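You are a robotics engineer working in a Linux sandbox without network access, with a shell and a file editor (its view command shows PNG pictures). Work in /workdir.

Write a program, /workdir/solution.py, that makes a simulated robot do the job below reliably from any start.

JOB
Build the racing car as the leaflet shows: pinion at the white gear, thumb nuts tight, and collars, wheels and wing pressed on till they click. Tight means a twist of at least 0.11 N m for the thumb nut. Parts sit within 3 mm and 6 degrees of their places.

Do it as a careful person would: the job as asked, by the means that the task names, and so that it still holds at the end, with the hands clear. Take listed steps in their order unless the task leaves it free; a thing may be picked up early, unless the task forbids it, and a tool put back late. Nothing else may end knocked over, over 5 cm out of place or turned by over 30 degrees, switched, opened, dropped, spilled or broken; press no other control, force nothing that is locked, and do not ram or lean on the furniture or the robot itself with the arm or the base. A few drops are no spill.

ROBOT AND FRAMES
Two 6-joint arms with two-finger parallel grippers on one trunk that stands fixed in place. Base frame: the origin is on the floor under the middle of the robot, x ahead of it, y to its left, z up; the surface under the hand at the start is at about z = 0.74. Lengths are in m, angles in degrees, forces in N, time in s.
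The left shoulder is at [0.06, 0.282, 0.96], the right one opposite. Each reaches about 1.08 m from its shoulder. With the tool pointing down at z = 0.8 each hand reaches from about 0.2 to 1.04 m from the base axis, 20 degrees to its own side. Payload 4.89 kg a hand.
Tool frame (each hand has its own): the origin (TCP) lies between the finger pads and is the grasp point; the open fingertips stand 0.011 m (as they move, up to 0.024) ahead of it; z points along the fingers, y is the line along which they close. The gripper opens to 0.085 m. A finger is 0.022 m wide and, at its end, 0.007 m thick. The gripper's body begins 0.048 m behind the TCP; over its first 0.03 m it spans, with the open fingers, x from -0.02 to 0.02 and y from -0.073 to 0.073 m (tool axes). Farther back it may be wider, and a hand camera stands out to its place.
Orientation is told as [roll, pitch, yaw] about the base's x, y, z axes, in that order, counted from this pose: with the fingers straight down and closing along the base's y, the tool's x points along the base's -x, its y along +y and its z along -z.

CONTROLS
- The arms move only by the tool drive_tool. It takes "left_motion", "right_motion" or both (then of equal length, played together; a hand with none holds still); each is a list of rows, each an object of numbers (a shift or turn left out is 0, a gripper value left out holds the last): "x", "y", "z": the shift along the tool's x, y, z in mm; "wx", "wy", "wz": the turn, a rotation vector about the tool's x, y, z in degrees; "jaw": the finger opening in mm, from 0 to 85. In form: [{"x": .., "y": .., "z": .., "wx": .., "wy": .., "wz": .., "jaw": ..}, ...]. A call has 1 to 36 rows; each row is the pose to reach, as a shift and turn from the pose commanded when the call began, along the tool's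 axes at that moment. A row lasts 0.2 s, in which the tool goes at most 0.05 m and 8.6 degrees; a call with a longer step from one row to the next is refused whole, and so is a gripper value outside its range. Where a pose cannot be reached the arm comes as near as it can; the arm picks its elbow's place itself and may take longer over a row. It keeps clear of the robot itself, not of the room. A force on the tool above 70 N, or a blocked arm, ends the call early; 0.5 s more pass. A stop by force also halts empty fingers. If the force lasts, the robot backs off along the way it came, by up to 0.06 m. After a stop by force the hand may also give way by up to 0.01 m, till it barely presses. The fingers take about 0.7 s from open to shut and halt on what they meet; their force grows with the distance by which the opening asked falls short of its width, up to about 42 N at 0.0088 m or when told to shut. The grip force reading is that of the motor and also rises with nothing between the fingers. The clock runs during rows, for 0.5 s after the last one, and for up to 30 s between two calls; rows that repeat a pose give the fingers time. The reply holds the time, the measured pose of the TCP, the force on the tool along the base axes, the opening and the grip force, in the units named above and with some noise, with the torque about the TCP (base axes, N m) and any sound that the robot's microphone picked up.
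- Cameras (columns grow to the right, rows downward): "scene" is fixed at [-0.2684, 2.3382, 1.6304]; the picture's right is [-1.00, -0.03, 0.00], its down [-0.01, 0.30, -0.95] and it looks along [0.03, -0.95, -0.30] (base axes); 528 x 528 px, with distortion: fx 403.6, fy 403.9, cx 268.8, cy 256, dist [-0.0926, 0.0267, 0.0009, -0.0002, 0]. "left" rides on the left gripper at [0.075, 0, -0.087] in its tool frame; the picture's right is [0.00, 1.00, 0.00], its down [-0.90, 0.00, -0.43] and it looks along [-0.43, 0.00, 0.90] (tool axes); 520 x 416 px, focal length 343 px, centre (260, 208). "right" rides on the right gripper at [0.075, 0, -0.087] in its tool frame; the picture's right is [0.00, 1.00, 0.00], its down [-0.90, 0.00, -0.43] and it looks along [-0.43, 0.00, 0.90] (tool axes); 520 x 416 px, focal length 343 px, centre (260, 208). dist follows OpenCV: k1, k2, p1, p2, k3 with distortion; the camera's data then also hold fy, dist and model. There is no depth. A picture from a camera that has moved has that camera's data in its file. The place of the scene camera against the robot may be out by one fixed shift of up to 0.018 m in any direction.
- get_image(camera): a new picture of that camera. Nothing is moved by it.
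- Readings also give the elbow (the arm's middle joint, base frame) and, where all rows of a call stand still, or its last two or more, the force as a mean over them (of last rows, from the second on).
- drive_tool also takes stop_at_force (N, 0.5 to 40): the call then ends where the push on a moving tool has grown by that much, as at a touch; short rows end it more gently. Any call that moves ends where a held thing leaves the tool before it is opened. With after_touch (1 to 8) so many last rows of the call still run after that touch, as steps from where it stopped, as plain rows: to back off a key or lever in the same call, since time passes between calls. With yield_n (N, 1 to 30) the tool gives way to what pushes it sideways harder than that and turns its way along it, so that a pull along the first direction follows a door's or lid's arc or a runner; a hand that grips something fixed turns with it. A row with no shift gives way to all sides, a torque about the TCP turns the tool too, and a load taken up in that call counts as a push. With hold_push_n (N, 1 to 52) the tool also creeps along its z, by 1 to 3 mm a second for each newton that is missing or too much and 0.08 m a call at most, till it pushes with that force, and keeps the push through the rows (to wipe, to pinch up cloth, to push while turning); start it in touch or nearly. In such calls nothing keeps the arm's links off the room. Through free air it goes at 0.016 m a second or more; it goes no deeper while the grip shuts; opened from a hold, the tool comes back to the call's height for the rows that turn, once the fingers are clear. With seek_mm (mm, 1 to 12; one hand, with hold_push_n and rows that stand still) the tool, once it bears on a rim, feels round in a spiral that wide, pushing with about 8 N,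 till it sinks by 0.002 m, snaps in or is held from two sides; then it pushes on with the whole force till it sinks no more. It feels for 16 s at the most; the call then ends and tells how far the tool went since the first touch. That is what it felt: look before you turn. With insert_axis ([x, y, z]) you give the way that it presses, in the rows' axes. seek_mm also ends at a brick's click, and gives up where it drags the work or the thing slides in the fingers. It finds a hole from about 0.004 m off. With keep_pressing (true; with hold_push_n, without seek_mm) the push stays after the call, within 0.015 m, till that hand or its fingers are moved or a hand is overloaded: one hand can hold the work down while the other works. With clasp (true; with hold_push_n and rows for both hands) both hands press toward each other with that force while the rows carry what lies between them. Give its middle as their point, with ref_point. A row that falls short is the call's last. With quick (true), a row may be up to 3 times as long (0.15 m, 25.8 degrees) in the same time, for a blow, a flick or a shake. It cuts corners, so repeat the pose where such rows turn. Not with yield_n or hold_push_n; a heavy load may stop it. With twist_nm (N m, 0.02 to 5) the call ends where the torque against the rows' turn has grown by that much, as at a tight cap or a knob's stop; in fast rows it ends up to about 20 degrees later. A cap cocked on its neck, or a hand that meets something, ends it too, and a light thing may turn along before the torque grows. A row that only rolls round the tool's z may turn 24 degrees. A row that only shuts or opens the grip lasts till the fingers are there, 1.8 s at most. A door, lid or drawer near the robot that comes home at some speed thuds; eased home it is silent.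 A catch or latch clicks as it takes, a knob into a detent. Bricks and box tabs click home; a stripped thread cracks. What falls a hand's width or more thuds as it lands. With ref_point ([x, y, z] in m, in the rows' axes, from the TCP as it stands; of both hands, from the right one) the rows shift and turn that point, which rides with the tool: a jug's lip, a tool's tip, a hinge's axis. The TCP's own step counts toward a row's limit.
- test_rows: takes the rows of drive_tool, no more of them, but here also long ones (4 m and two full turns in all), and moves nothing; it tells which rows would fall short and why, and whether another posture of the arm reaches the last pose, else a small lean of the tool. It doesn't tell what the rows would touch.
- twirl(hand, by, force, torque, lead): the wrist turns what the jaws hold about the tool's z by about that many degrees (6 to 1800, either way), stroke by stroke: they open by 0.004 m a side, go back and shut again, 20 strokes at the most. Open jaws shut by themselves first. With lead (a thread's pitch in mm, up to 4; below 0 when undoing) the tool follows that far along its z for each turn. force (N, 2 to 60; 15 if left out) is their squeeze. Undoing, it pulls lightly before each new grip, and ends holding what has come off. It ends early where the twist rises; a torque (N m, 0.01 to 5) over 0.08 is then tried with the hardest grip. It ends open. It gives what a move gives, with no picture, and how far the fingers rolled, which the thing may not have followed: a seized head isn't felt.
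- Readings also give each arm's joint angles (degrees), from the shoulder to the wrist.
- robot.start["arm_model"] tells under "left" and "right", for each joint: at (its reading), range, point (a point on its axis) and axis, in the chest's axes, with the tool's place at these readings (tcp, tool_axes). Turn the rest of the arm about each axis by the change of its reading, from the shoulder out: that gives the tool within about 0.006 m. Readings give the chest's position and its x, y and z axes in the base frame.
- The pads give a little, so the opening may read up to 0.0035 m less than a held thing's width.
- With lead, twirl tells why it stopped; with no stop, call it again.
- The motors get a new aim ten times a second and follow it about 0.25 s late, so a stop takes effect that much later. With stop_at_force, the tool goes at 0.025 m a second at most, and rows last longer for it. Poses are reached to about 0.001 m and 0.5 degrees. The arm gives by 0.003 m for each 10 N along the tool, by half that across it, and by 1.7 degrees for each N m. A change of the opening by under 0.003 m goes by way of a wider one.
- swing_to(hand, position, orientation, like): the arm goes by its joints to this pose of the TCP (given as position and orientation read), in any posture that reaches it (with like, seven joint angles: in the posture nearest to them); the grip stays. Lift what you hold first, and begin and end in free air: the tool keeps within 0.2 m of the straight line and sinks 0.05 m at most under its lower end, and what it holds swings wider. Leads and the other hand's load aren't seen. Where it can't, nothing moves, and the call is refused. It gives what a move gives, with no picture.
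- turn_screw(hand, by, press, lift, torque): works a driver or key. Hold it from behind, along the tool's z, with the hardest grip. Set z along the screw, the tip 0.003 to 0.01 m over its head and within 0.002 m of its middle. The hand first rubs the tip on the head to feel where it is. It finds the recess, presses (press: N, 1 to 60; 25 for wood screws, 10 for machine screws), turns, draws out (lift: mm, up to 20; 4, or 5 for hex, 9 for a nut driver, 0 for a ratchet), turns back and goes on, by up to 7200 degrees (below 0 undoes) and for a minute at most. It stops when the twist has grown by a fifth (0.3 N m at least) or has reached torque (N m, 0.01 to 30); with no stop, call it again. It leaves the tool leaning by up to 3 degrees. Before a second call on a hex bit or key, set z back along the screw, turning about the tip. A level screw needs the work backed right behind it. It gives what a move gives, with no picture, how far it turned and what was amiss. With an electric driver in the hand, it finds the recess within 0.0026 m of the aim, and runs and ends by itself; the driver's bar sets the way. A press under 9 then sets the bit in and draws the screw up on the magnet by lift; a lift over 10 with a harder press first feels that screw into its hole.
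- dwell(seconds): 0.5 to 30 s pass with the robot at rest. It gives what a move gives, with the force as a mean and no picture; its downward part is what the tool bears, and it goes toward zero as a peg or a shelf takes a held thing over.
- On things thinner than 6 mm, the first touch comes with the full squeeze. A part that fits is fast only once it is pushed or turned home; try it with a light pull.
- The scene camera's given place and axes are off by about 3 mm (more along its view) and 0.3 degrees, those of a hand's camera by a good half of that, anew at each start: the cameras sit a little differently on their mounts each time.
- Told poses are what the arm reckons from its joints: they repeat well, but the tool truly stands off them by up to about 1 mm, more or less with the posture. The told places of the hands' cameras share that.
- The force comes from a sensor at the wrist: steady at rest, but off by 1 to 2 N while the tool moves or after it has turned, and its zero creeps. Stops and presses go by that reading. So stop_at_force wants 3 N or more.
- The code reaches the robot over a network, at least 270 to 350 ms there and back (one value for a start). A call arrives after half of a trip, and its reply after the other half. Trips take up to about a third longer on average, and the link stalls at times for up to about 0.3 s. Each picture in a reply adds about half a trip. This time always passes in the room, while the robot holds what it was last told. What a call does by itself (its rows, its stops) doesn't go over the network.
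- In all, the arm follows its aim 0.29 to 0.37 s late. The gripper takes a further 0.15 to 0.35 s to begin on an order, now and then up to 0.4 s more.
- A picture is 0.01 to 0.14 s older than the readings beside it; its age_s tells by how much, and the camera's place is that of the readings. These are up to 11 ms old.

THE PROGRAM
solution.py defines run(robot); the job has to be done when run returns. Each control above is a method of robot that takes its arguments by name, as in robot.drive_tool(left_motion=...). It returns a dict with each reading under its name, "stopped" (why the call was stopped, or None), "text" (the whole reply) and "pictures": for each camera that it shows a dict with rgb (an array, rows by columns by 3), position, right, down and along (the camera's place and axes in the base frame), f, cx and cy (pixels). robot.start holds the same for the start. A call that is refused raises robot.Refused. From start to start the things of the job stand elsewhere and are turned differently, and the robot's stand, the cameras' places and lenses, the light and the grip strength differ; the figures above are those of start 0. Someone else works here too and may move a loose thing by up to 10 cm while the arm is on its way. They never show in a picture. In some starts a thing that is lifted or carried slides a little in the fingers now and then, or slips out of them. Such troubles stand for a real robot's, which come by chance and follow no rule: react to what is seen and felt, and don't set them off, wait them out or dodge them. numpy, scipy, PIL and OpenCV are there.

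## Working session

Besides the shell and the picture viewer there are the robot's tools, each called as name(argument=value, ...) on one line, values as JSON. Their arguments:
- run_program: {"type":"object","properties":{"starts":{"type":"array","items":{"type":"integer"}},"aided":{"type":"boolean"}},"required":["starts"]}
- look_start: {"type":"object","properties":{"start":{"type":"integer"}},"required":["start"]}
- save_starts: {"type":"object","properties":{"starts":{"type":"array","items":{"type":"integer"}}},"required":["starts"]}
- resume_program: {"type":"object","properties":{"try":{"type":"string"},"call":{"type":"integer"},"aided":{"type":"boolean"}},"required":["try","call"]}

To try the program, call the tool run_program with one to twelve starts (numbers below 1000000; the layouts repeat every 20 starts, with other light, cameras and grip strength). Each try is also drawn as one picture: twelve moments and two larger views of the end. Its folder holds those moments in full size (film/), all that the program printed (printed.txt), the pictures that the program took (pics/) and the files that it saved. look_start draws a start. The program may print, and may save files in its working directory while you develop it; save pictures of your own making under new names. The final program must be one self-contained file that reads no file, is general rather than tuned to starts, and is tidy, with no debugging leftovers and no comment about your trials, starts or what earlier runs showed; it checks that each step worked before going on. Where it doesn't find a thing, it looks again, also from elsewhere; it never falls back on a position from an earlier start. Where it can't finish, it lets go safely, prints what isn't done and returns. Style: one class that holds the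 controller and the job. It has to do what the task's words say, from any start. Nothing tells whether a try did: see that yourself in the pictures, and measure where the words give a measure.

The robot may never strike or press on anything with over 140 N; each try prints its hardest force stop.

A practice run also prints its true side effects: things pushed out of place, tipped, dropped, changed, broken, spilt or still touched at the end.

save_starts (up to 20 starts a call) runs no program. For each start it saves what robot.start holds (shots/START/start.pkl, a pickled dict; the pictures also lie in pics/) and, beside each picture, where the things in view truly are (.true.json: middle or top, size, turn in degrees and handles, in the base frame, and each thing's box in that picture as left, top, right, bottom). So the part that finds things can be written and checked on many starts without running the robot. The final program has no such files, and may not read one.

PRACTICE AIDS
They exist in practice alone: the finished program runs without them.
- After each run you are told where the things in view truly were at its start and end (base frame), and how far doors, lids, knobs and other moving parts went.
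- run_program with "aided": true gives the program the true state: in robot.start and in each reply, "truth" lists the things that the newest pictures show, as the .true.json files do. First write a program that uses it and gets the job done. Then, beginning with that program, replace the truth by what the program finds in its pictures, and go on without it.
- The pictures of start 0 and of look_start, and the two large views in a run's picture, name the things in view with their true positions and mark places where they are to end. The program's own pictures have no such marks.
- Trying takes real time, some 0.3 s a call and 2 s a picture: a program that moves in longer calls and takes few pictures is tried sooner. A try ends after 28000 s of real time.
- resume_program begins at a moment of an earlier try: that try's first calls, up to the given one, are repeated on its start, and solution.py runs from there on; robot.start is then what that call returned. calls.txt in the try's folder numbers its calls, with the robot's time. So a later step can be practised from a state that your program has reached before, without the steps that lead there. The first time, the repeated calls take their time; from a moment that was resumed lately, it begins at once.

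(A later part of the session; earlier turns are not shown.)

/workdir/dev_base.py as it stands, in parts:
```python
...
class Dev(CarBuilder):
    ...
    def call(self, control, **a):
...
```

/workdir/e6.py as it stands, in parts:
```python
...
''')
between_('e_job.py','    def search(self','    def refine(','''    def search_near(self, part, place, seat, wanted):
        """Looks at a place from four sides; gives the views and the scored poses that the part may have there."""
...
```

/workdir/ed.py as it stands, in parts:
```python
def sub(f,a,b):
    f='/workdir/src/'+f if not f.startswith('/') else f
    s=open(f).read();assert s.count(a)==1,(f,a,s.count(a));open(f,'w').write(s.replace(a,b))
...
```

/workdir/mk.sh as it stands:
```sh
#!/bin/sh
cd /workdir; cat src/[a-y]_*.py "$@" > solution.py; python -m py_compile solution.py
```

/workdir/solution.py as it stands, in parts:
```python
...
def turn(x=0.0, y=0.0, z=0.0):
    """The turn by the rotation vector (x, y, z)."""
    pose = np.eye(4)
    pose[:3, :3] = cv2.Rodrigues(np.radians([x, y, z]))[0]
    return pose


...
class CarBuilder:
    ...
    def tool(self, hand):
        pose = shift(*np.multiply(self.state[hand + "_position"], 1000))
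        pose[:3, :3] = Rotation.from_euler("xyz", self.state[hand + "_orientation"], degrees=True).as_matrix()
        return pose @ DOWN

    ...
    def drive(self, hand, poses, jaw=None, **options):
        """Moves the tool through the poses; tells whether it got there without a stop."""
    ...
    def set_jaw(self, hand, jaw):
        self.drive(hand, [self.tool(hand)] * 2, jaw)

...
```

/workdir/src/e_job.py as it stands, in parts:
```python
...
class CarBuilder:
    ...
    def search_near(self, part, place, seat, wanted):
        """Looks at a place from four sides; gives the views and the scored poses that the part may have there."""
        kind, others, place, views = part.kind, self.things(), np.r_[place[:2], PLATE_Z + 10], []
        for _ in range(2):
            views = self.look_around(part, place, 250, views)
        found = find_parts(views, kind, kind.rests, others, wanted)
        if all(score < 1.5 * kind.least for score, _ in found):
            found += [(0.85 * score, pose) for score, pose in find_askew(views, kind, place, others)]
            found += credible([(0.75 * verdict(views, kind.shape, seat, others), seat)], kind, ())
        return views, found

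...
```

View /workdir/o1.png

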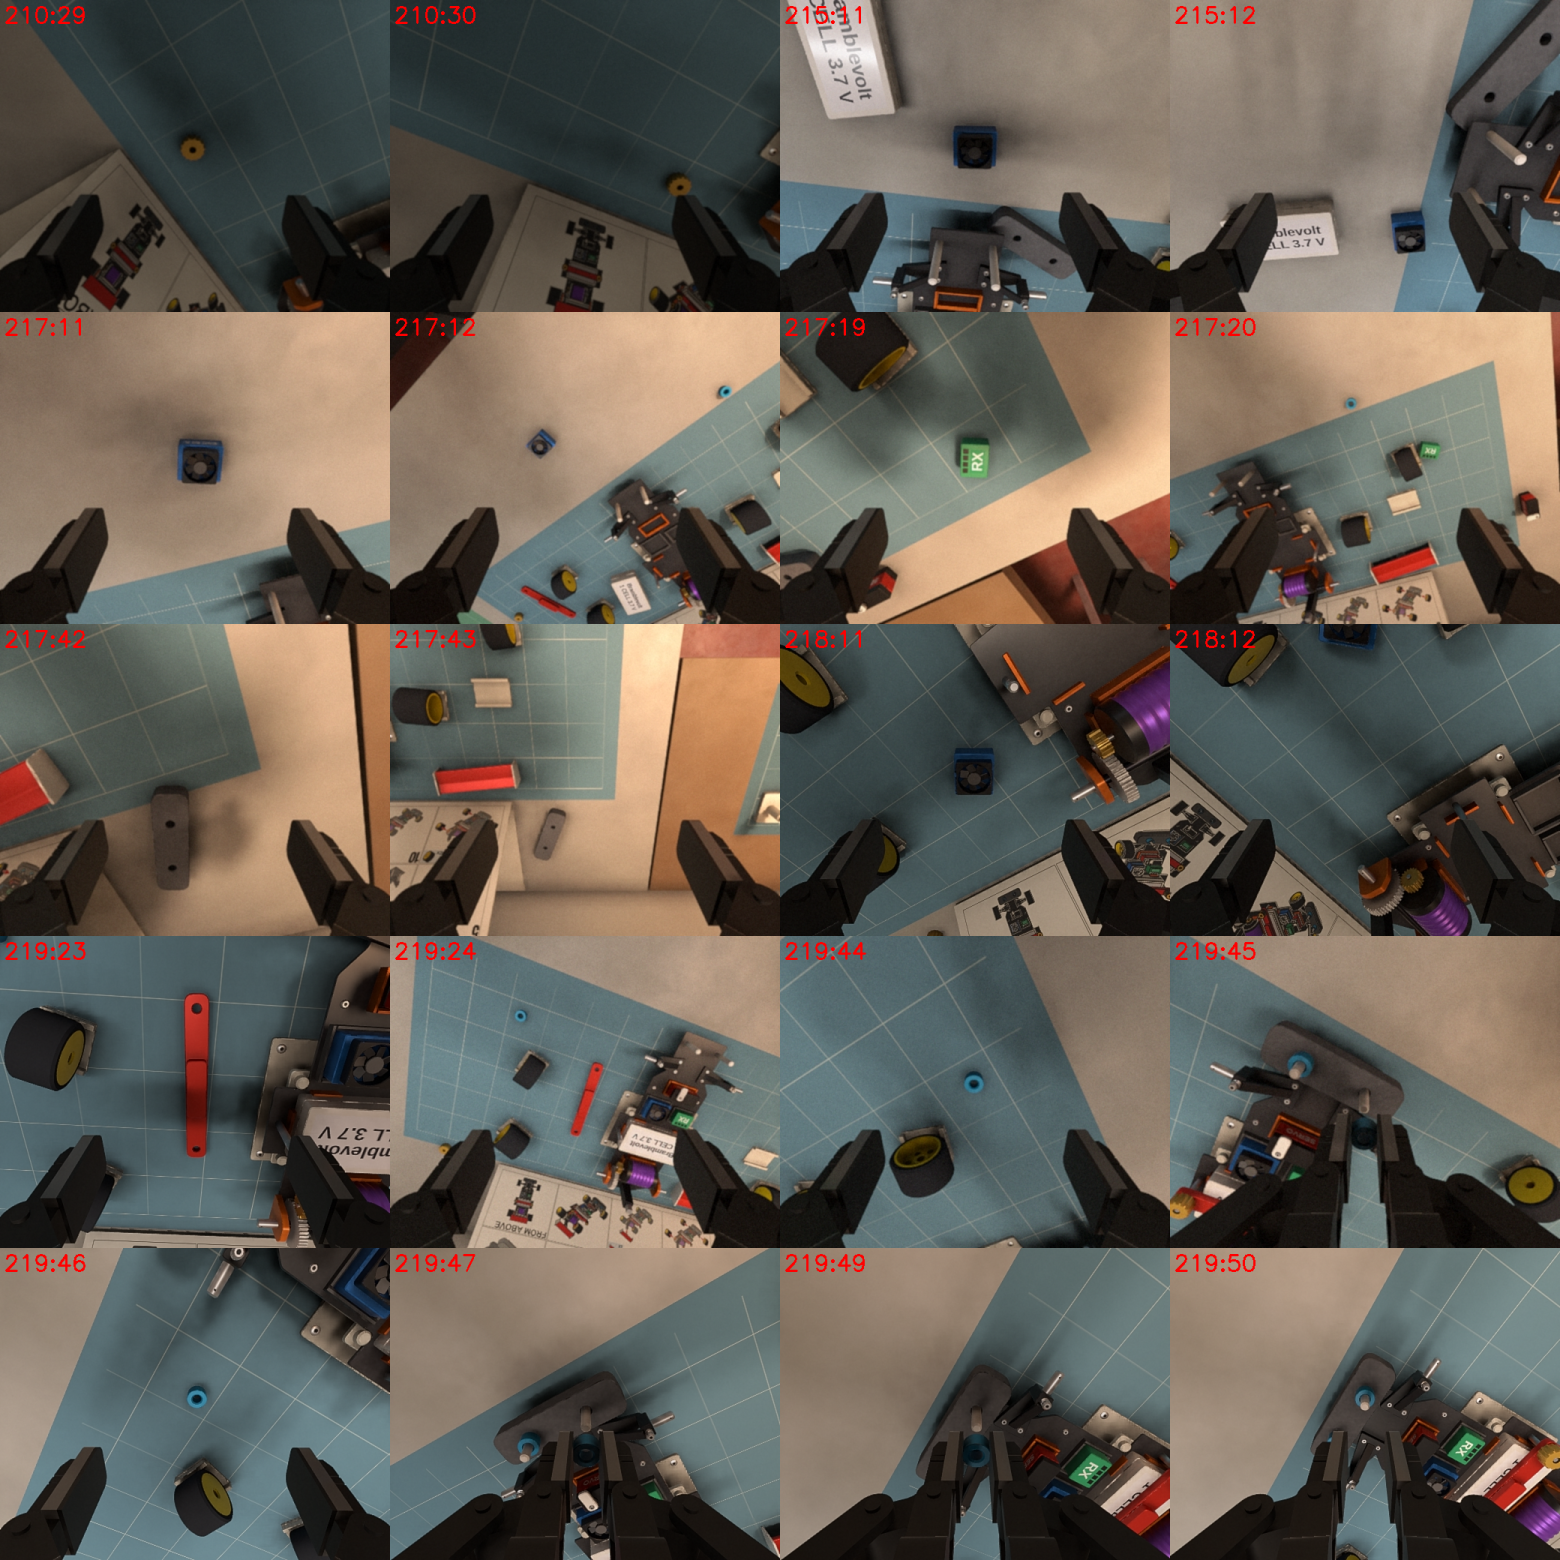

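View /workdir/o.png

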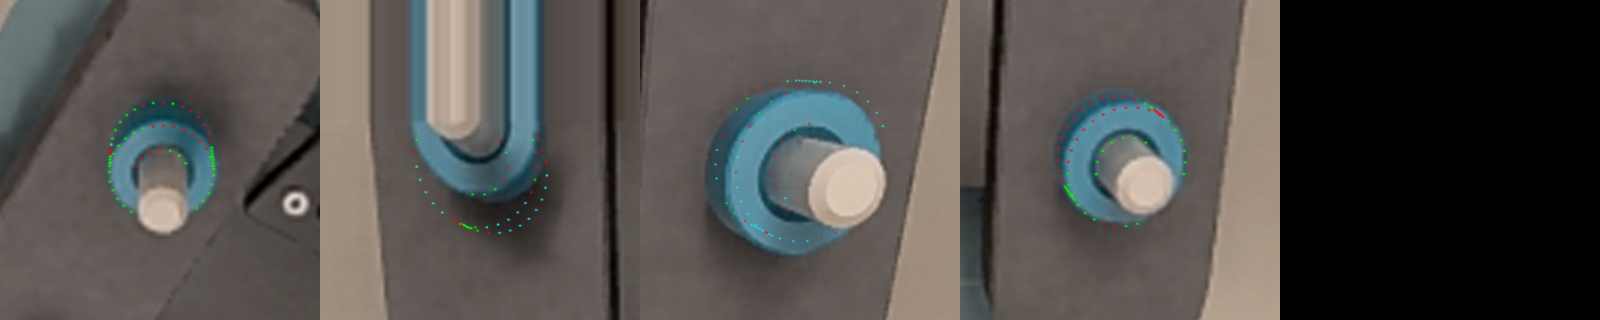

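```bash
cd /workdir; cat dev_torque.py; R=$(grep -l "$(grep -m1 'class ' dev_torque.py)" runs/*/solution.py | tail -3); echo $R; for f in $R; do tail -6 $(dirname $f)/printed.txt | cut -c1-300; done; L=$(echo $R | awk '{print $NF}'); diff <(sed -n '/^class CarBuilder/,/^def run/p' $L | sed -n '/def twirl/,/def mount/p'; grep '_NM =' $L) <(sed -n '/def twirl/,/def mount/p' solution.py; grep '_NM =' solution.py)
```

```text
class Tq(Dev):
    def yaw(self):
        tr=self.robot.get_image(camera='right')['truth'];T=self.tool('right')
        return min((t for t in tr if t['name']=='thumb nut'),key=lambda t:np.linalg.norm(np.array(t['centre'])*1000-T[:3,3]))['yaw']
    def mz(self,n=3):
        m=[self.state['right_moment'][2]]
        for _ in range(n-1): self.call('drive_tool',right_motion=[{}]);m.append(self.state['right_moment'][2])
        return m
    def build(self):
        h='right';y0=self.yaw();T=self.tool(h);rel=lambda:int((y0-self.yaw()+180)%360-180)
        print('zero',np.mean(self.mz(6)).round(3))
        self.set_jaw(h,0)
        for k in range(8):
            T=self.tool(h);self.drive(h,[T@turn(z=-a) for a in (5,10,15,20,20)])
            if rel()<-42: break
        self.set_jaw(h,26);self.set_jaw(h,0);out=[]
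        for k in range(26):
            T=self.tool(h);self.drive(h,[T@turn(z=3)]);m=self.mz();out.append(f'{rel()}:{m[0]}/{np.mean(m):.2f}')
        print(' '.join(out))
        self.set_jaw(h,26);print('zero',np.mean(self.mz(6)).round(3));self.set_jaw(h,0)
        T=self.tool(h);self.drive(h,[T@turn(z=a) for a in range(2,62,2)]);print('slow',rel())
        self.set_jaw(h,26);self.drive(h,between(self.tool(h),T,5,20));self.set_jaw(h,0)
        self.drive(h,[T@turn(z=a) for a in range(20,81,20)]);print('fast',rel())
        self.set_jaw(h,26);self.drive(h,between(self.tool(h),T,5,20))
        self.call('twirl',hand=h,by=400,torque=.3,force=60);print('twirl',rel(),self.state['stopped'])
def run(robot):
    try: Tq(robot).build()
    except Exception: print(traceback.format_exc()[-900:])
runs/017_start128/solution.py runs/019_start151/solution.py runs/020_start140/solution.py
0:-0.03 4:-0.03 8:-0.02 4:-0.02 0:-0.04 -4:-0.04 -8:-0.04 -4:-0.03 0:-0.03 grip 0.1 27.599999999999998
0.15 the twist at the wrist rose to the torque asked for 1.0 2 yaw -57.0 -62.0 None
0.25 the twist at the wrist rose to the torque asked for 1.0 2 yaw -62.0 -72.0 None
0.4 None 240.0 3 yaw -72.0 -79.0 None
0:0.0/-79 -5:-0.17/-78 -10:-0.13/-78 -15:-0.11/-77 -20:-0.08/-77 -25:-0.11/-77 -30:-0.16/-76 -35:-0.17/-73 -40:-0.14/-69 -45:-0.14/-64 -50:-0.13/-59 -55:-0.09/-54 -60:-0.07/-49 -65:-0.08/-44 grip 35.9 17.6
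zero -0.008
-59:0.12/0.11 -56:0.12/0.11 -53:0.12/0.11 -50:0.12/0.11 -47:0.11/0.10 -44:0.1/0.08 -43:0.11/0.10 -40:0.12/0.10 -37:0.12/0.10 -35:0.1/0.10 -32:0.11/0.10 -29:0.09/0.07 -27:0.12/0.09 -24:0.11/0.09 -22:0.14/0.09 -19:0.14/0.09 -17:0.11/0.09 -15:0.14/0.09 -12:0.13/0.10 -11:0.16/0.12 -9:0.17/0.12 -6:0.17/0
zero 0.02
slow -2
fast -1
twirl 2 None
zero 0.005
-54:0.0/-0.01 -50:0.01/-0.00 -48:0.01/-0.00 -45:0.02/0.00 -42:0.01/-0.01 -39:0.03/-0.00 -36:0.01/0.00 -33:0.05/0.02 -30:0.06/0.03 -27:0.06/0.03 -24:0.09/0.04 -21:0.12/0.05 -18:0.12/0.06 -16:0.15/0.07 -13:0.1/0.05 -11:0.14/0.08 -8:0.16/0.10 -6:0.19/0.14 -4:0.2/0.13 -1:0.24/0.15 1:0.24/0.18 3:0.28/0.1
zero 0.007
slow 11
fast 14
twirl 13 the twist at the wrist rose to the torque asked for
8a9
>         A nut that has slid right down has not taken the thread.
12a14,15
>         if top < seated[2, 3] + 3:
>             return False
```

```bash
cd /workdir; cmp solution.py runs/028_start210/solution.py && cp solution.py final_028.py; for s in 211 214; do grep twirl runs/028_start$s/calls.txt | awk '{printf $1" "}'; echo; done
cat > dev_tq2.py <<'EOF'

class Tq(Dev):
    def yaw(self):
        tr=self.robot.get_image(camera='right')['truth'];T=self.tool('right')
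        return min((t for t in tr if t['name']=='thumb nut'),key=lambda t:np.linalg.norm(np.array(t['centre'])*1000-T[:3,3]))['yaw']
    def mz(self,n=3):
        m=[self.state['right_moment'][2]]
        for _ in range(n-1): self.call('drive_tool',right_motion=[{}]);m.append(self.state['right_moment'][2])
        return m
    def build(self):
        h='right';y0=self.yaw();rel=lambda:int((y0-self.yaw()+180)%360-180)
        print('zero',np.mean(self.mz(6)).round(3))
        self.set_jaw(h,0)
        for k in range(8):
            T=self.tool(h);self.drive(h,[T@turn(z=-a) for a in (5,10,15,15)])
            if rel()<-18: break
        self.set_jaw(h,26);self.set_jaw(h,0);out=[]
        for k in range(20):
            T=self.tool(h);self.drive(h,[T@turn(z=3)]);m=self.mz();r=rel();out.append(f'{r}:{m[0]}/{np.mean(m):.2f}')
            if r>1: break
        print('grip',self.state['right_grip_force'],' '.join(out))
        self.set_jaw(h,26);print('zero',np.mean(self.mz(6)).round(3))
def run(robot):
    try: Tq(robot).build()
    except Exception: print(traceback.format_exc()[-900:])
EOF
./mk.sh dev_base.py dev_tq2.py
```

```text
130 131 134 135 138 139 157 158 161 164 165 166 
130 131 132 133 134 135 152 153 156 157 158 159 
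```

resume_program(try="028_start211", call=139, aided=true)

```text
start 211: the program ran to its end; ended at 634 s after 107 calls; force stops 0; side effects: none; picture: runs/029_start211/film.png
truly, at the start (base frame, m): electric motor middle [0.716, 0.09, 0.758], turned -163.0 degrees; steering servo middle [0.732, 0.254, 0.755], turned -75.0 degrees; radio receiver middle [0.873, 0.272, 0.747], turned 28.0 degrees; speed controller middle [0.593, -0.154, 0.75], turned 8.0 degrees; flat battery middle [0.769, -0.138, 0.749], turned -110.0 degrees; battery brace middle [0.694, -0.386, 0.746], turned -24.0 degrees; foam bumper middle [0.607, 0.232, 0.748], turned -110.0 degrees; rear wing middle [0.8, 0.278, 0.753], turned 105.0 degrees; thumb nut middle [0.664, -0.298, 0.745], turned -25.0 degrees; post collar middle [0.668, 0.326, 0.744], turned -67.0 degrees; narrow foam wheel middle [0.624, 0.109, 0.765], turned 166.0 degrees; wide foam wheel middle [0.753, 0.169, 0.765], turned 179.0 degrees; thumb nut middle [0.848, -0.349, 0.745], turned -151.0 degrees; narrow foam wheel middle [0.576, -0.257, 0.765], turned -10.0 degrees; wide foam wheel middle [0.676, -0.192, 0.765], turned -4.0 degrees; chock middle [0.69, 0.165, 0.744], turned -90.0 degrees
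truly, at the end (base frame, m): electric motor middle [0.756, -0.046, 0.787], turned -91.0 degrees; steering servo middle [0.613, -0.038, 0.783], turned -91.0 degrees; radio receiver middle [0.652, -0.018, 0.775], turned -91.0 degrees; speed controller middle [0.651, -0.059, 0.778], turned -91.0 degrees; flat battery middle [0.702, -0.039, 0.777], turned 89.0 degrees; battery brace middle [0.703, -0.04, 0.793], turned -91.0 degrees; foam bumper middle [0.607, 0.232, 0.748], turned -110.0 degrees; rear wing middle [0.8, 0.278, 0.753], turned 105.0 degrees; thumb nut middle [0.701, -0.095, 0.797], turned -129.0 degrees; post collar middle [0.668, 0.326, 0.744], turned -67.0 degrees; narrow foam wheel middle [0.624, 0.109, 0.765], turned 166.0 degrees; wide foam wheel middle [0.753, 0.169, 0.765], turned 179.0 degrees; narrow foam wheel middle [0.576, -0.257, 0.765], turned -10.0 degrees; wide foam wheel middle [0.676, -0.192, 0.765], turned -4.0 degrees; racing car chassis middle [0.676, -0.039, 0.792], turned -91.0 degrees; chock middle [0.676, -0.192, 0.744], turned -94.0 degrees
zero -0.04
grip 34.6 -23:0.12/0.09 -22:0.14/0.11 -20:0.18/0.11 -18:0.16/0.11 -16:0.14/0.11 -13:0.19/0.12 -11:0.19/0.12 -9:0.21/0.13 -7:0.18/0.12 -6:0.19/0.12 -5:0.18/0.11 -5:0.18/0.13 -4:0.13/0.10 -4:0.12/0.09 -4:0.09/0.07 -4:0.08/0.07 -4:0.09/0.08 -3:0.12/0.08 -3:0.13/0.10 -2:0.23/0.14
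zero -0.005
```

resume_program(try="028_start214", call=159, aided=true)

```text
start 214: the program ran to its end; ended at 864 s after 99 calls; force stops 0; side effects: none; picture: runs/030_start214/film.png
truly, at the start (base frame, m): electric motor middle [0.443, 0.054, 0.758], turned 163.0 degrees; steering servo middle [0.671, 0.323, 0.755], turned 77.0 degrees; radio receiver middle [0.869, 0.258, 0.747], turned -142.0 degrees; speed controller middle [0.632, -0.155, 0.75], turned 65.0 degrees; flat battery middle [0.643, -0.24, 0.749], turned -84.0 degrees; battery brace middle [0.562, -0.425, 0.746], turned 88.0 degrees; foam bumper middle [0.601, 0.343, 0.748], turned -103.0 degrees; rear wing middle [0.758, 0.226, 0.753], turned -95.0 degrees; thumb nut middle [0.734, -0.297, 0.745], turned 101.0 degrees; post collar middle [0.587, 0.212, 0.744], turned 53.0 degrees; narrow foam wheel middle [0.442, 0.12, 0.765], turned 146.0 degrees; wide foam wheel middle [0.741, 0.067, 0.765], turned 178.0 degrees; thumb nut middle [0.847, -0.357, 0.745], turned -175.0 degrees; post collar middle [0.501, -0.206, 0.744], turned -99.0 degrees; narrow foam wheel middle [0.501, -0.254, 0.765], turned -17.0 degrees; wide foam wheel middle [0.724, -0.209, 0.765], turned 11.0 degrees
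truly, at the end (base frame, m): electric motor middle [0.706, -0.046, 0.787], turned -91.0 degrees; steering servo middle [0.563, -0.039, 0.783], turned -91.0 degrees; radio receiver middle [0.602, -0.018, 0.775], turned -91.0 degrees; speed controller middle [0.602, -0.059, 0.778], turned -91.0 degrees; flat battery middle [0.652, -0.04, 0.777], turned 89.0 degrees; battery brace middle [0.653, -0.04, 0.792], turned -91.0 degrees; foam bumper middle [0.601, 0.343, 0.748], turned -103.0 degrees; rear wing middle [0.758, 0.226, 0.753], turned -95.0 degrees; thumb nut middle [0.651, -0.095, 0.797], turned 33.0 degrees; post collar middle [0.587, 0.212, 0.744], turned 53.0 degrees; narrow foam wheel middle [0.442, 0.12, 0.765], turned 146.0 degrees; wide foam wheel middle [0.741, 0.067, 0.765], turned 178.0 degrees; thumb nut middle [0.653, 0.015, 0.797], turned 144.0 degrees; narrow foam wheel middle [0.501, -0.254, 0.765], turned -17.0 degrees; wide foam wheel middle [0.724, -0.209, 0.765], turned 11.0 degrees; racing car chassis middle [0.626, -0.04, 0.792], turned -91.0 degrees
zero 0.075
grip 23.7 -21:0.16/0.14 -20:0.16/0.13 -18:0.19/0.15 -16:0.2/0.16 -13:0.17/0.13 -11:0.21/0.16 -8:0.22/0.16 -6:0.23/0.17 -4:0.23/0.16 -3:0.23/0.16 -2:0.19/0.15 -2:0.18/0.14 -2:0.14/0.11 -2:0.17/0.14 -2:0.12/0.10 -2:0.09/0.08 -2:0.08/0.07 -2:0.13/0.11 -1:0.17/0.13 -1:0.21/0.15
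zero 0.047
```

```bash
cd /workdir; python - <<'EOF'
from ed import *
sub('e_job.py','        if all(score < 1.5 * kind.least for score, _ in found):','        if views and all(score < 1.5 * kind.least for score, _ in found):')
EOF
./mk.sh; diff solution.py final_028.py; grep -nE 'open\(|pickle|truth|print\(|^class |^import|^from' solution.py; cp solution.py final_031.py; rm -rf src_031; cp -r src src_031
```

```text
1338c1338
<         if views and all(score < 1.5 * kind.least for score, _ in found):
---
>         if all(score < 1.5 * kind.least for score, _ in found):
6:import functools
7:import heapq
8:import itertools
9:from types import SimpleNamespace
11:import cv2
12:import numpy as np
13:from scipy.spatial import ConvexHull
14:from scipy.spatial.transform import Rotation
760:def has_print(view, face):
1178:class CarBuilder:
1641:            print("Not done: the chassis was not found.")
1649:        print("Not fitted: " + ", ".join(missing) if missing else "The car is built.")
```

run_program(starts=[1220,2342,3464,4586,5608,6731,7853,8975,9097,10119], aided=false)

```text
start 1220: the program ran to its end; ended at 1121 s after 326 calls; force stops 0; side effects: none; picture: runs/031_start1220/film.png
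truly, at the start (base frame, m): electric motor middle [0.756, 0.263, 0.758], turned -116.0 degrees; steering servo middle [0.684, 0.335, 0.755], turned 44.0 degrees; radio receiver middle [0.795, 0.088, 0.747], turned 12.0 degrees; speed controller middle [0.502, -0.113, 0.75], turned 149.0 degrees; flat battery middle [0.79, -0.158, 0.749], turned 85.0 degrees; battery brace middle [0.829, -0.402, 0.746], turned 160.0 degrees; foam bumper middle [0.886, 0.304, 0.748], turned -54.0 degrees; rear wing middle [0.871, 0.166, 0.753], turned -91.0 degrees; thumb nut middle [0.719, -0.234, 0.745], turned 96.0 degrees; post collar middle [0.699, 0.216, 0.744], turned 159.0 degrees; narrow foam wheel middle [0.562, 0.131, 0.765], turned -151.0 degrees; wide foam wheel middle [0.803, 0.152, 0.765], turned -161.0 degrees; thumb nut middle [0.902, -0.321, 0.745], turned -119.0 degrees; post collar middle [0.668, -0.362, 0.744], turned -175.0 degrees; narrow foam wheel middle [0.561, -0.171, 0.765], turned -10.0 degrees; wide foam wheel middle [0.797, -0.251, 0.765], turned 10.0 degrees
truly, at the end (base frame, m): electric motor middle [0.805, -0.046, 0.787], turned -90.0 degrees; steering servo middle [0.663, -0.04, 0.783], turned -90.0 degrees; radio receiver middle [0.701, -0.019, 0.775], turned -90.0 degrees; speed controller middle [0.701, -0.06, 0.778], turned 90.0 degrees; flat battery middle [0.751, -0.04, 0.777], turned -90.0 degrees; battery brace middle [0.752, -0.041, 0.792], turned -91.0 degrees; foam bumper middle [0.603, -0.04, 0.775], turned -90.0 degrees; rear wing middle [0.855, -0.041, 0.823], turned -90.0 degrees; thumb nut middle [0.751, -0.095, 0.797], turned 21.0 degrees; narrow foam wheel middle [0.635, 0.03, 0.783], turned 180.0 degrees; wide foam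 wheel middle [0.831, 0.024, 0.783], turned 180.0 degrees; thumb nut middle [0.752, 0.015, 0.797], turned -177.0 degrees; narrow foam wheel middle [0.634, -0.109, 0.783], turned 0.0 degrees; wide foam wheel middle [0.83, -0.105, 0.783], turned 0.0 degrees; bump stop middle [0.7, -0.498, 0.746], turned -90.0 degrees; threaded collar middle [0.7, -0.56, 0.744], turned -90.0 degrees
The car is built.

start 2342: the program ran to its end; ended at 1125 s after 311 calls; force stops 0; side effects: none; picture: runs/031_start2342/film.png
truly, at the start (base frame, m): electric motor middle [0.673, 0.129, 0.758], turned -134.0 degrees; radio receiver middle [0.61, 0.293, 0.747], turned 87.0 degrees; speed controller middle [0.525, -0.304, 0.75], turned 58.0 degrees; flat battery middle [0.74, -0.093, 0.749], turned 69.0 degrees; battery brace middle [0.735, -0.34, 0.746], turned -177.0 degrees; foam bumper middle [0.716, 0.368, 0.748], turned 9.0 degrees; rear wing middle [0.773, 0.22, 0.753], turned -90.0 degrees; thumb nut middle [0.646, -0.139, 0.745], turned 110.0 degrees; narrow foam wheel middle [0.498, 0.118, 0.765], turned 152.0 degrees; wide foam wheel middle [0.71, 0.215, 0.765], turned -180.0 degrees; thumb nut middle [0.753, -0.285, 0.745], turned 49.0 degrees; narrow foam wheel middle [0.528, -0.179, 0.765], turned -31.0 degrees; wide foam wheel middle [0.712, -0.202, 0.765], turned 5.0 degrees; chock middle [0.64, 0.215, 0.744], turned -90.0 degrees; chock middle [0.71, 0.215, 0.744], turned -90.0 degrees; racing car chassis middle [0.626, 0.01, 0.792], turned -90.0 degrees
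truly, at the end (base frame, m): electric motor middle [0.706, 0.004, 0.787], turned -91.0 degrees; steering servo middle [0.563, 0.01, 0.783], turned -90.0 degrees; speed controller middle [0.602, -0.01, 0.778], turned 90.0 degrees; flat battery middle [0.652, 0.01, 0.777], turned -90.0 degrees; battery brace middle [0.653, 0.01, 0.792], turned -90.0 degrees; foam bumper middle [0.504, 0.011, 0.775], turned -90.0 degrees; rear wing middle [0.755, 0.009, 0.823], turned -90.0 degrees; thumb nut middle [0.652, -0.045, 0.797], turned 38.0 degrees; narrow foam wheel middle [0.535, 0.08, 0.783], turned 180.0 degrees; wide foam wheel middle [0.731, 0.074, 0.783], turned 180.0 degrees; thumb nut middle [0.652, 0.065, 0.797], turned -8.0 degrees; narrow foam wheel middle [0.535, -0.059, 0.783], turned 0.0 degrees; wide foam wheel middle [0.73, -0.055, 0.783], turned 0.0 degrees; bump stop middle [0.6, -0.448, 0.746], turned -90.0 degrees; threaded collar middle [0.6, -0.51, 0.744], turned -90.0 degrees; shock body middle [0.624, -0.575, 0.762], turned -90.0 degrees
The car is built.

start 3464: the program ran to its end; ended at 1176 s after 349 calls; force stops 0; side effects: none; picture: runs/031_start3464/film.png
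truly, at the start (base frame, m): electric motor middle [0.897, -0.208, 0.758], turned -120.0 degrees; steering servo middle [0.574, -0.085, 0.755], turned -15.0 degrees; radio receiver middle [0.678, 0.023, 0.747], turned 157.0 degrees; speed controller middle [0.643, -0.246, 0.75], turned -129.0 degrees; flat battery middle [0.72, -0.182, 0.749], turned -89.0 degrees; battery brace middle [0.824, -0.418, 0.746], turned -108.0 degrees; foam bumper middle [0.577, 0.179, 0.748], turned 2.0 degrees; rear wing middle [0.923, 0.12, 0.753], turned -90.0 degrees; thumb nut middle [0.892, -0.394, 0.745], turned -103.0 degrees; post collar middle [0.672, 0.118, 0.744], turned 177.0 degrees; narrow foam wheel middle [0.616, 0.072, 0.765], turned -144.0 degrees; wide foam wheel middle [0.865, 0.092, 0.765], turned 174.0 degrees; thumb nut middle [0.975, -0.411, 0.745], turned -127.0 degrees; post collar middle [0.732, -0.413, 0.744], turned -2.0 degrees; narrow foam wheel middle [0.738, -0.288, 0.765], turned -5.0 degrees; wide foam wheel middle [0.876, -0.295, 0.765], turned -16.0 degrees
truly, at the end (base frame, m): electric motor middle [0.856, -0.095, 0.787], turned -90.0 degrees; steering servo middle [0.713, -0.09, 0.783], turned -90.0 degrees; speed controller middle [0.751, -0.11, 0.778], turned 90.0 degrees; flat battery middle [0.802, -0.09, 0.777], turned 90.0 degrees; battery brace middle [0.801, -0.09, 0.792], turned 90.0 degrees; foam bumper middle [0.653, -0.09, 0.775], turned -90.0 degrees; rear wing middle [0.905, -0.09, 0.823], turned -90.0 degrees; thumb nut middle [0.802, -0.145, 0.797], turned 128.0 degrees; narrow foam wheel middle [0.685, -0.021, 0.783], turned 180.0 degrees; wide foam wheel middle [0.881, -0.026, 0.783], turned 180.0 degrees; thumb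 nut middle [0.802, -0.035, 0.797], turned 150.0 degrees; narrow foam wheel middle [0.685, -0.159, 0.783], turned 0.0 degrees; wide foam wheel middle [0.88, -0.155, 0.783], turned 0.0 degrees
The car is built.

start 4586: the program ran to its end; ended at 1273 s after 390 calls; force stops 0; side effects: none; picture: runs/031_start4586/film.png
truly, at the start (base frame, m): electric motor middle [0.782, 0.386, 0.758], turned -19.0 degrees; steering servo middle [0.698, 0.489, 0.755], turned -134.0 degrees; radio receiver middle [0.907, 0.443, 0.747], turned -137.0 degrees; speed controller middle [0.634, 0.072, 0.75], turned 32.0 degrees; flat battery middle [0.518, -0.052, 0.749], turned 159.0 degrees; battery brace middle [0.824, -0.185, 0.746], turned -152.0 degrees; foam bumper middle [0.791, 0.479, 0.748], turned 72.0 degrees; rear wing middle [0.873, 0.32, 0.753], turned -90.0 degrees; thumb nut middle [0.922, -0.278, 0.745], turned -28.0 degrees; post collar middle [0.666, 0.298, 0.744], turned -81.0 degrees; narrow foam wheel middle [0.784, 0.232, 0.765], turned 174.0 degrees; wide foam wheel middle [0.812, 0.319, 0.765], turned 177.0 degrees; thumb nut middle [0.957, -0.216, 0.745], turned 21.0 degrees; post collar middle [0.704, -0.114, 0.744], turned -46.0 degrees; narrow foam wheel middle [0.637, 0.004, 0.765], turned 9.0 degrees; wide foam wheel middle [0.848, -0.064, 0.765], turned 12.0 degrees
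truly, at the end (base frame, m): electric motor middle [0.806, 0.104, 0.787], turned -90.0 degrees; steering servo middle [0.663, 0.109, 0.783], turned -90.0 degrees; speed controller middle [0.702, 0.089, 0.778], turned -90.0 degrees; flat battery middle [0.752, 0.11, 0.777], turned 90.0 degrees; battery brace middle [0.752, 0.11, 0.792], turned -91.0 degrees; foam bumper middle [0.604, 0.111, 0.775], turned -90.0 degrees; rear wing middle [0.855, 0.109, 0.823], turned -90.0 degrees; thumb nut middle [0.752, 0.165, 0.797], turned -152.0 degrees; narrow foam wheel middle [0.635, 0.179, 0.783], turned 180.0 degrees; wide foam wheel middle [0.831, 0.174, 0.783], turned 180.0 degrees; thumb nut middle [0.752, 0.055, 0.797], turned 27.0 degrees; narrow foam wheel middle [0.635, 0.041, 0.783], turned 0.0 degrees; wide foam wheel middle [0.831, 0.044, 0.783], turned 0.0 degrees; shock body middle [0.724, -0.475, 0.762], turned -90.0 degrees; threaded collar middle [0.7, -0.41, 0.744], turned -90.0 degrees; shock rest middle [0.71, -0.475, 0.752], turned -90.0 degrees
The car is built.

start 5608: the program ran to its end; ended at 1195 s after 359 calls; force stops 0; side effects: none; picture: runs/031_start5608/film.png
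truly, at the start (base frame, m): electric motor middle [0.729, 0.317, 0.758], turned -70.0 degrees; steering servo middle [0.919, 0.304, 0.755], turned 165.0 degrees; radio receiver middle [0.743, 0.112, 0.747], turned 27.0 degrees; speed controller middle [1.005, -0.325, 0.75], turned 0.0 degrees; flat battery middle [0.511, -0.196, 0.749], turned -50.0 degrees; battery brace middle [0.774, -0.348, 0.746], turned -179.0 degrees; foam bumper middle [0.647, 0.103, 0.748], turned -4.0 degrees; rear wing middle [0.835, 0.188, 0.753], turned -64.0 degrees; thumb nut middle [0.865, -0.204, 0.745], turned -123.0 degrees; post collar middle [0.625, 0.261, 0.744], turned -46.0 degrees; narrow foam wheel middle [0.546, 0.069, 0.765], turned 146.0 degrees; wide foam wheel middle [0.799, 0.085, 0.765], turned -177.0 degrees; thumb nut middle [0.91, -0.402, 0.745], turned 47.0 degrees; post collar middle [0.593, -0.225, 0.744], turned -148.0 degrees; narrow foam wheel middle [0.623, -0.151, 0.765], turned -20.0 degrees; wide foam wheel middle [0.848, -0.149, 0.765], turned 5.0 degrees
truly, at the end (base frame, m): electric motor middle [0.806, -0.046, 0.787], turned -90.0 degrees; steering servo middle [0.662, -0.041, 0.783], turned -90.0 degrees; speed controller middle [0.701, -0.061, 0.778], turned 90.0 degrees; flat battery middle [0.751, -0.04, 0.777], turned 90.0 degrees; battery brace middle [0.752, -0.04, 0.792], turned 90.0 degrees; foam bumper middle [0.603, -0.04, 0.775], turned -90.0 degrees; rear wing middle [0.854, -0.04, 0.823], turned -90.0 degrees; thumb nut middle [0.751, -0.095, 0.797], turned 103.0 degrees; narrow foam wheel middle [0.634, 0.029, 0.783], turned -180.0 degrees; wide foam wheel middle [0.83, 0.025, 0.783], turned -180.0 degrees; thumb nut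 middle [0.751, 0.015, 0.797], turned -74.0 degrees; narrow foam wheel middle [0.634, -0.11, 0.783], turned 0.0 degrees; wide foam wheel middle [0.83, -0.105, 0.783], turned 0.0 degrees; bump stop middle [0.7, -0.498, 0.746], turned -90.0 degrees; threaded collar middle [0.7, -0.56, 0.744], turned -90.0 degrees
The car is built.

start 6731: the program ran to its end; ended at 1256 s after 378 calls; force stops 0; side effects: none; picture: runs/031_start6731/film.png
truly, at the start (base frame, m): electric motor middle [0.716, 0.09, 0.758], turned -163.0 degrees; steering servo middle [0.732, 0.254, 0.755], turned -75.0 degrees; radio receiver middle [0.873, 0.272, 0.747], turned 28.0 degrees; speed controller middle [0.593, -0.154, 0.75], turned 8.0 degrees; flat battery middle [0.769, -0.138, 0.749], turned -110.0 degrees; battery brace middle [0.694, -0.386, 0.746], turned -24.0 degrees; foam bumper middle [0.607, 0.232, 0.748], turned -110.0 degrees; rear wing middle [0.8, 0.278, 0.753], turned 105.0 degrees; thumb nut middle [0.664, -0.298, 0.745], turned -25.0 degrees; post collar middle [0.668, 0.326, 0.744], turned -67.0 degrees; narrow foam wheel middle [0.624, 0.109, 0.765], turned 166.0 degrees; wide foam wheel middle [0.753, 0.169, 0.765], turned 179.0 degrees; thumb nut middle [0.848, -0.349, 0.745], turned -151.0 degrees; post collar middle [0.506, -0.219, 0.744], turned 163.0 degrees; narrow foam wheel middle [0.576, -0.257, 0.765], turned -10.0 degrees; wide foam wheel middle [0.676, -0.192, 0.765], turned -4.0 degrees
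truly, at the end (base frame, m): electric motor middle [0.757, -0.045, 0.787], turned -90.0 degrees; radio receiver middle [0.652, -0.02, 0.775], turned -90.0 degrees; speed controller middle [0.653, -0.061, 0.778], turned -90.0 degrees; flat battery middle [0.703, -0.04, 0.777], turned 90.0 degrees; battery brace middle [0.703, -0.041, 0.792], turned -90.0 degrees; foam bumper middle [0.555, -0.041, 0.775], turned 90.0 degrees; rear wing middle [0.805, -0.04, 0.823], turned -90.0 degrees; thumb nut middle [0.702, -0.095, 0.797], turned -176.0 degrees; wide foam wheel middle [0.781, 0.025, 0.783], turned -180.0 degrees; thumb nut middle [0.702, 0.015, 0.797], turned 98.0 degrees; wide foam wheel middle [0.781, -0.105, 0.783], turned 0.0 degrees; bump stop middle [0.65, -0.498, 0.746], turned -90.0 degrees; threaded collar middle [0.65, -0.56, 0.744], turned -90.0 degrees; chock middle [0.577, -0.257, 0.744], turned -99.0 degrees; shock body middle [0.674, -0.625, 0.762], turned -90.0 degrees; shock rest middle [0.66, -0.625, 0.752], turned -90.0 degrees
The car is built.

start 7853: the program ran to its end; ended at 1108 s after 312 calls; force stops 0; side effects: none; picture: runs/031_start7853/film.png
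truly, at the start (base frame, m): electric motor middle [0.414, 0.272, 0.758], turned -92.0 degrees; steering servo middle [0.605, 0.202, 0.755], turned -94.0 degrees; radio receiver middle [0.407, 0.346, 0.747], turned -66.0 degrees; speed controller middle [0.589, -0.057, 0.75], turned 106.0 degrees; flat battery middle [0.462, -0.237, 0.749], turned -156.0 degrees; battery brace middle [0.744, -0.02, 0.746], turned -89.0 degrees; foam bumper middle [0.626, 0.37, 0.748], turned -87.0 degrees; rear wing middle [0.768, 0.277, 0.753], turned -92.0 degrees; thumb nut middle [0.769, -0.239, 0.745], turned -54.0 degrees; post collar middle [0.531, 0.32, 0.744], turned 63.0 degrees; narrow foam wheel middle [0.523, 0.266, 0.765], turned 141.0 degrees; wide foam wheel middle [0.719, 0.176, 0.765], turned 175.0 degrees; thumb nut middle [0.801, -0.186, 0.745], turned 85.0 degrees; post collar middle [0.649, -0.245, 0.744], turned -92.0 degrees; narrow foam wheel middle [0.521, -0.076, 0.765], turned -31.0 degrees; wide foam wheel middle [0.658, -0.145, 0.765], turned 10.0 degrees
truly, at the end (base frame, m): electric motor middle [0.706, 0.054, 0.787], turned -90.0 degrees; speed controller middle [0.602, 0.04, 0.778], turned 90.0 degrees; flat battery middle [0.652, 0.06, 0.777], turned -90.0 degrees; battery brace middle [0.652, 0.059, 0.792], turned -90.0 degrees; foam bumper middle [0.504, 0.059, 0.775], turned 90.0 degrees; rear wing middle [0.755, 0.059, 0.823], turned -90.0 degrees; thumb nut middle [0.652, 0.115, 0.797], turned -121.0 degrees; narrow foam wheel middle [0.535, 0.129, 0.783], turned 180.0 degrees; wide foam wheel middle [0.73, 0.124, 0.783], turned 180.0 degrees; thumb nut middle [0.651, 0.005, 0.797], turned 20.0 degrees; narrow foam wheel middle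 [0.534, -0.009, 0.783], turned 0.0 degrees; wide foam wheel middle [0.73, -0.005, 0.783], turned 0.0 degrees; shock body middle [0.624, -0.525, 0.762], turned -90.0 degrees; threaded collar middle [0.6, -0.46, 0.744], turned -90.0 degrees; bump stop middle [0.6, -0.398, 0.746], turned -90.0 degrees; shock rest middle [0.61, -0.525, 0.752], turned -90.0 degrees
The car is built.

start 8975: the program ran to its end; ended at 1107 s after 331 calls; force stops 0; side effects: none; picture: runs/031_start8975/film.png
truly, at the start (base frame, m): electric motor middle [0.423, 0.168, 0.758], turned 176.0 degrees; steering servo middle [0.967, 0.409, 0.755], turned 75.0 degrees; radio receiver middle [0.57, 0.256, 0.747], turned 79.0 degrees; speed controller middle [0.524, 0.056, 0.75], turned 97.0 degrees; flat battery middle [0.463, -0.033, 0.749], turned 13.0 degrees; battery brace middle [0.892, -0.244, 0.746], turned -2.0 degrees; foam bumper middle [0.613, 0.123, 0.748], turned -120.0 degrees; rear wing middle [0.811, 0.3, 0.753], turned -98.0 degrees; thumb nut middle [0.744, -0.22, 0.745], turned 98.0 degrees; post collar middle [0.494, 0.222, 0.744], turned 68.0 degrees; narrow foam wheel middle [0.626, 0.261, 0.765], turned 176.0 degrees; wide foam wheel middle [0.799, 0.199, 0.765], turned -164.0 degrees; thumb nut middle [0.86, -0.11, 0.745], turned -106.0 degrees; post collar middle [0.679, -0.096, 0.744], turned -110.0 degrees; narrow foam wheel middle [0.641, -0.167, 0.765], turned 32.0 degrees; wide foam wheel middle [0.781, -0.127, 0.765], turned 28.0 degrees
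truly, at the end (base frame, m): electric motor middle [0.805, 0.054, 0.787], turned -90.0 degrees; steering servo middle [0.663, 0.06, 0.783], turned -90.0 degrees; speed controller middle [0.702, 0.039, 0.778], turned 90.0 degrees; flat battery middle [0.752, 0.06, 0.777], turned -90.0 degrees; battery brace middle [0.752, 0.06, 0.792], turned 90.0 degrees; foam bumper middle [0.603, 0.06, 0.775], turned 90.0 degrees; rear wing middle [0.855, 0.059, 0.823], turned -91.0 degrees; thumb nut middle [0.752, 0.115, 0.797], turned 34.0 degrees; narrow foam wheel middle [0.635, 0.129, 0.783], turned 180.0 degrees; wide foam wheel middle [0.831, 0.124, 0.783], turned 180.0 degrees; thumb nut middle [0.752, 0.005, 0.797], turned 155.0 degrees; wide foam wheel middle [0.83, -0.005, 0.783], turned 0.0 degrees; shock body middle [0.724, -0.525, 0.762], turned -90.0 degrees; threaded collar middle [0.7, -0.46, 0.744], turned -90.0 degrees; chock middle [0.626, 0.261, 0.744], turned -94.0 degrees; bump stop middle [0.7, -0.398, 0.746], turned -90.0 degrees
The car is built.

start 9097: the program ran to its end; ended at 1099 s after 310 calls; force stops 0; side effects: none; picture: runs/031_start9097/film.png
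truly, at the start (base frame, m): electric motor middle [0.536, 0.189, 0.758], turned -56.0 degrees; steering servo middle [0.707, 0.443, 0.755], turned 2.0 degrees; radio receiver middle [0.556, 0.384, 0.747], turned -125.0 degrees; speed controller middle [0.373, 0.015, 0.75], turned -111.0 degrees; flat battery middle [0.69, -0.067, 0.749], turned -17.0 degrees; battery brace middle [0.616, -0.21, 0.746], turned 11.0 degrees; foam bumper middle [0.782, 0.384, 0.748], turned -19.0 degrees; rear wing middle [0.755, 0.228, 0.753], turned -84.0 degrees; thumb nut middle [0.606, -0.286, 0.745], turned 23.0 degrees; post collar middle [0.468, 0.243, 0.744], turned -91.0 degrees; narrow foam wheel middle [0.569, 0.29, 0.765], turned -173.0 degrees; wide foam wheel middle [0.654, 0.18, 0.765], turned 175.0 degrees; thumb nut middle [0.776, -0.197, 0.745], turned 28.0 degrees; post collar middle [0.624, -0.339, 0.744], turned 107.0 degrees; narrow foam wheel middle [0.579, -0.137, 0.765], turned 1.0 degrees; wide foam wheel middle [0.694, -0.145, 0.765], turned 3.0 degrees
truly, at the end (base frame, m): electric motor middle [0.705, 0.055, 0.787], turned -90.0 degrees; speed controller middle [0.601, 0.04, 0.778], turned -90.0 degrees; flat battery middle [0.651, 0.06, 0.777], turned -90.0 degrees; battery brace middle [0.652, 0.059, 0.792], turned 90.0 degrees; foam bumper middle [0.503, 0.059, 0.775], turned -90.0 degrees; rear wing middle [0.754, 0.059, 0.823], turned -90.0 degrees; thumb nut middle [0.652, 0.114, 0.797], turned -38.0 degrees; narrow foam wheel middle [0.535, 0.129, 0.783], turned 180.0 degrees; wide foam wheel middle [0.73, 0.124, 0.783], turned 180.0 degrees; thumb nut middle [0.651, 0.004, 0.797], turned -48.0 degrees; narrow foam wheel middle [0.534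, -0.01, 0.783], turned 0.0 degrees; wide foam wheel middle [0.73, -0.005, 0.783], turned 0.0 degrees; shock body middle [0.624, -0.525, 0.762], turned -90.0 degrees; threaded collar middle [0.6, -0.46, 0.744], turned -90.0 degrees; bump stop middle [0.6, -0.398, 0.746], turned -90.0 degrees; shock rest middle [0.61, -0.525, 0.752], turned -90.0 degrees
The car is built.

start 10119: the program ran to its end; ended at 1362 s after 409 calls; force stops 0; side effects: none; picture: runs/031_start10119/film.png
truly, at the start (base frame, m): electric motor middle [0.481, 0.391, 0.758], turned 33.0 degrees; steering servo middle [0.47, 0.216, 0.755], turned 23.0 degrees; speed controller middle [0.534, -0.095, 0.75], turned 51.0 degrees; flat battery middle [0.509, 0.063, 0.749], turned 51.0 degrees; battery brace middle [0.689, -0.051, 0.746], turned -177.0 degrees; foam bumper middle [0.582, 0.428, 0.748], turned -62.0 degrees; rear wing middle [0.804, 0.22, 0.753], turned -91.0 degrees; thumb nut middle [0.849, -0.24, 0.745], turned 169.0 degrees; post collar middle [0.488, 0.176, 0.744], turned -98.0 degrees; narrow foam wheel middle [0.571, 0.272, 0.765], turned 159.0 degrees; wide foam wheel middle [0.752, 0.318, 0.765], turned 177.0 degrees; thumb nut middle [0.938, -0.205, 0.745], turned -71.0 degrees; post collar middle [0.597, -0.173, 0.744], turned -160.0 degrees; narrow foam wheel middle [0.661, -0.142, 0.765], turned -18.0 degrees; wide foam wheel middle [0.781, -0.139, 0.765], turned -27.0 degrees; chock middle [0.661, -0.142, 0.744], turned -108.0 degrees
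truly, at the end (base frame, m): electric motor middle [0.756, 0.054, 0.787], turned -90.0 degrees; speed controller middle [0.651, 0.04, 0.778], turned 90.0 degrees; flat battery middle [0.702, 0.06, 0.777], turned -90.0 degrees; battery brace middle [0.702, 0.06, 0.792], turned 90.0 degrees; foam bumper middle [0.554, 0.06, 0.775], turned 91.0 degrees; rear wing middle [0.805, 0.059, 0.823], turned -90.0 degrees; thumb nut middle [0.702, 0.005, 0.797], turned 104.0 degrees; narrow foam wheel middle [0.585, 0.129, 0.783], turned 180.0 degrees; wide foam wheel middle [0.781, 0.124, 0.783], turned 180.0 degrees; thumb nut middle [0.702, 0.115, 0.797], turned -140.0 degrees; narrow foam wheel middle [0.585, -0.009, 0.783], turned 0.0 degrees; wide foam wheel middle [0.78, -0.006, 0.783], turned 0.0 degrees; shock body middle [0.674, -0.525, 0.762], turned -90.0 degrees; threaded collar middle [0.65, -0.46, 0.744], turned -90.0 degrees; bump stop middle [0.65, -0.398, 0.746], turned -90.0 degrees; shock rest middle [0.66, -0.525, 0.752], turned -90.0 degrees
The car is built.
```

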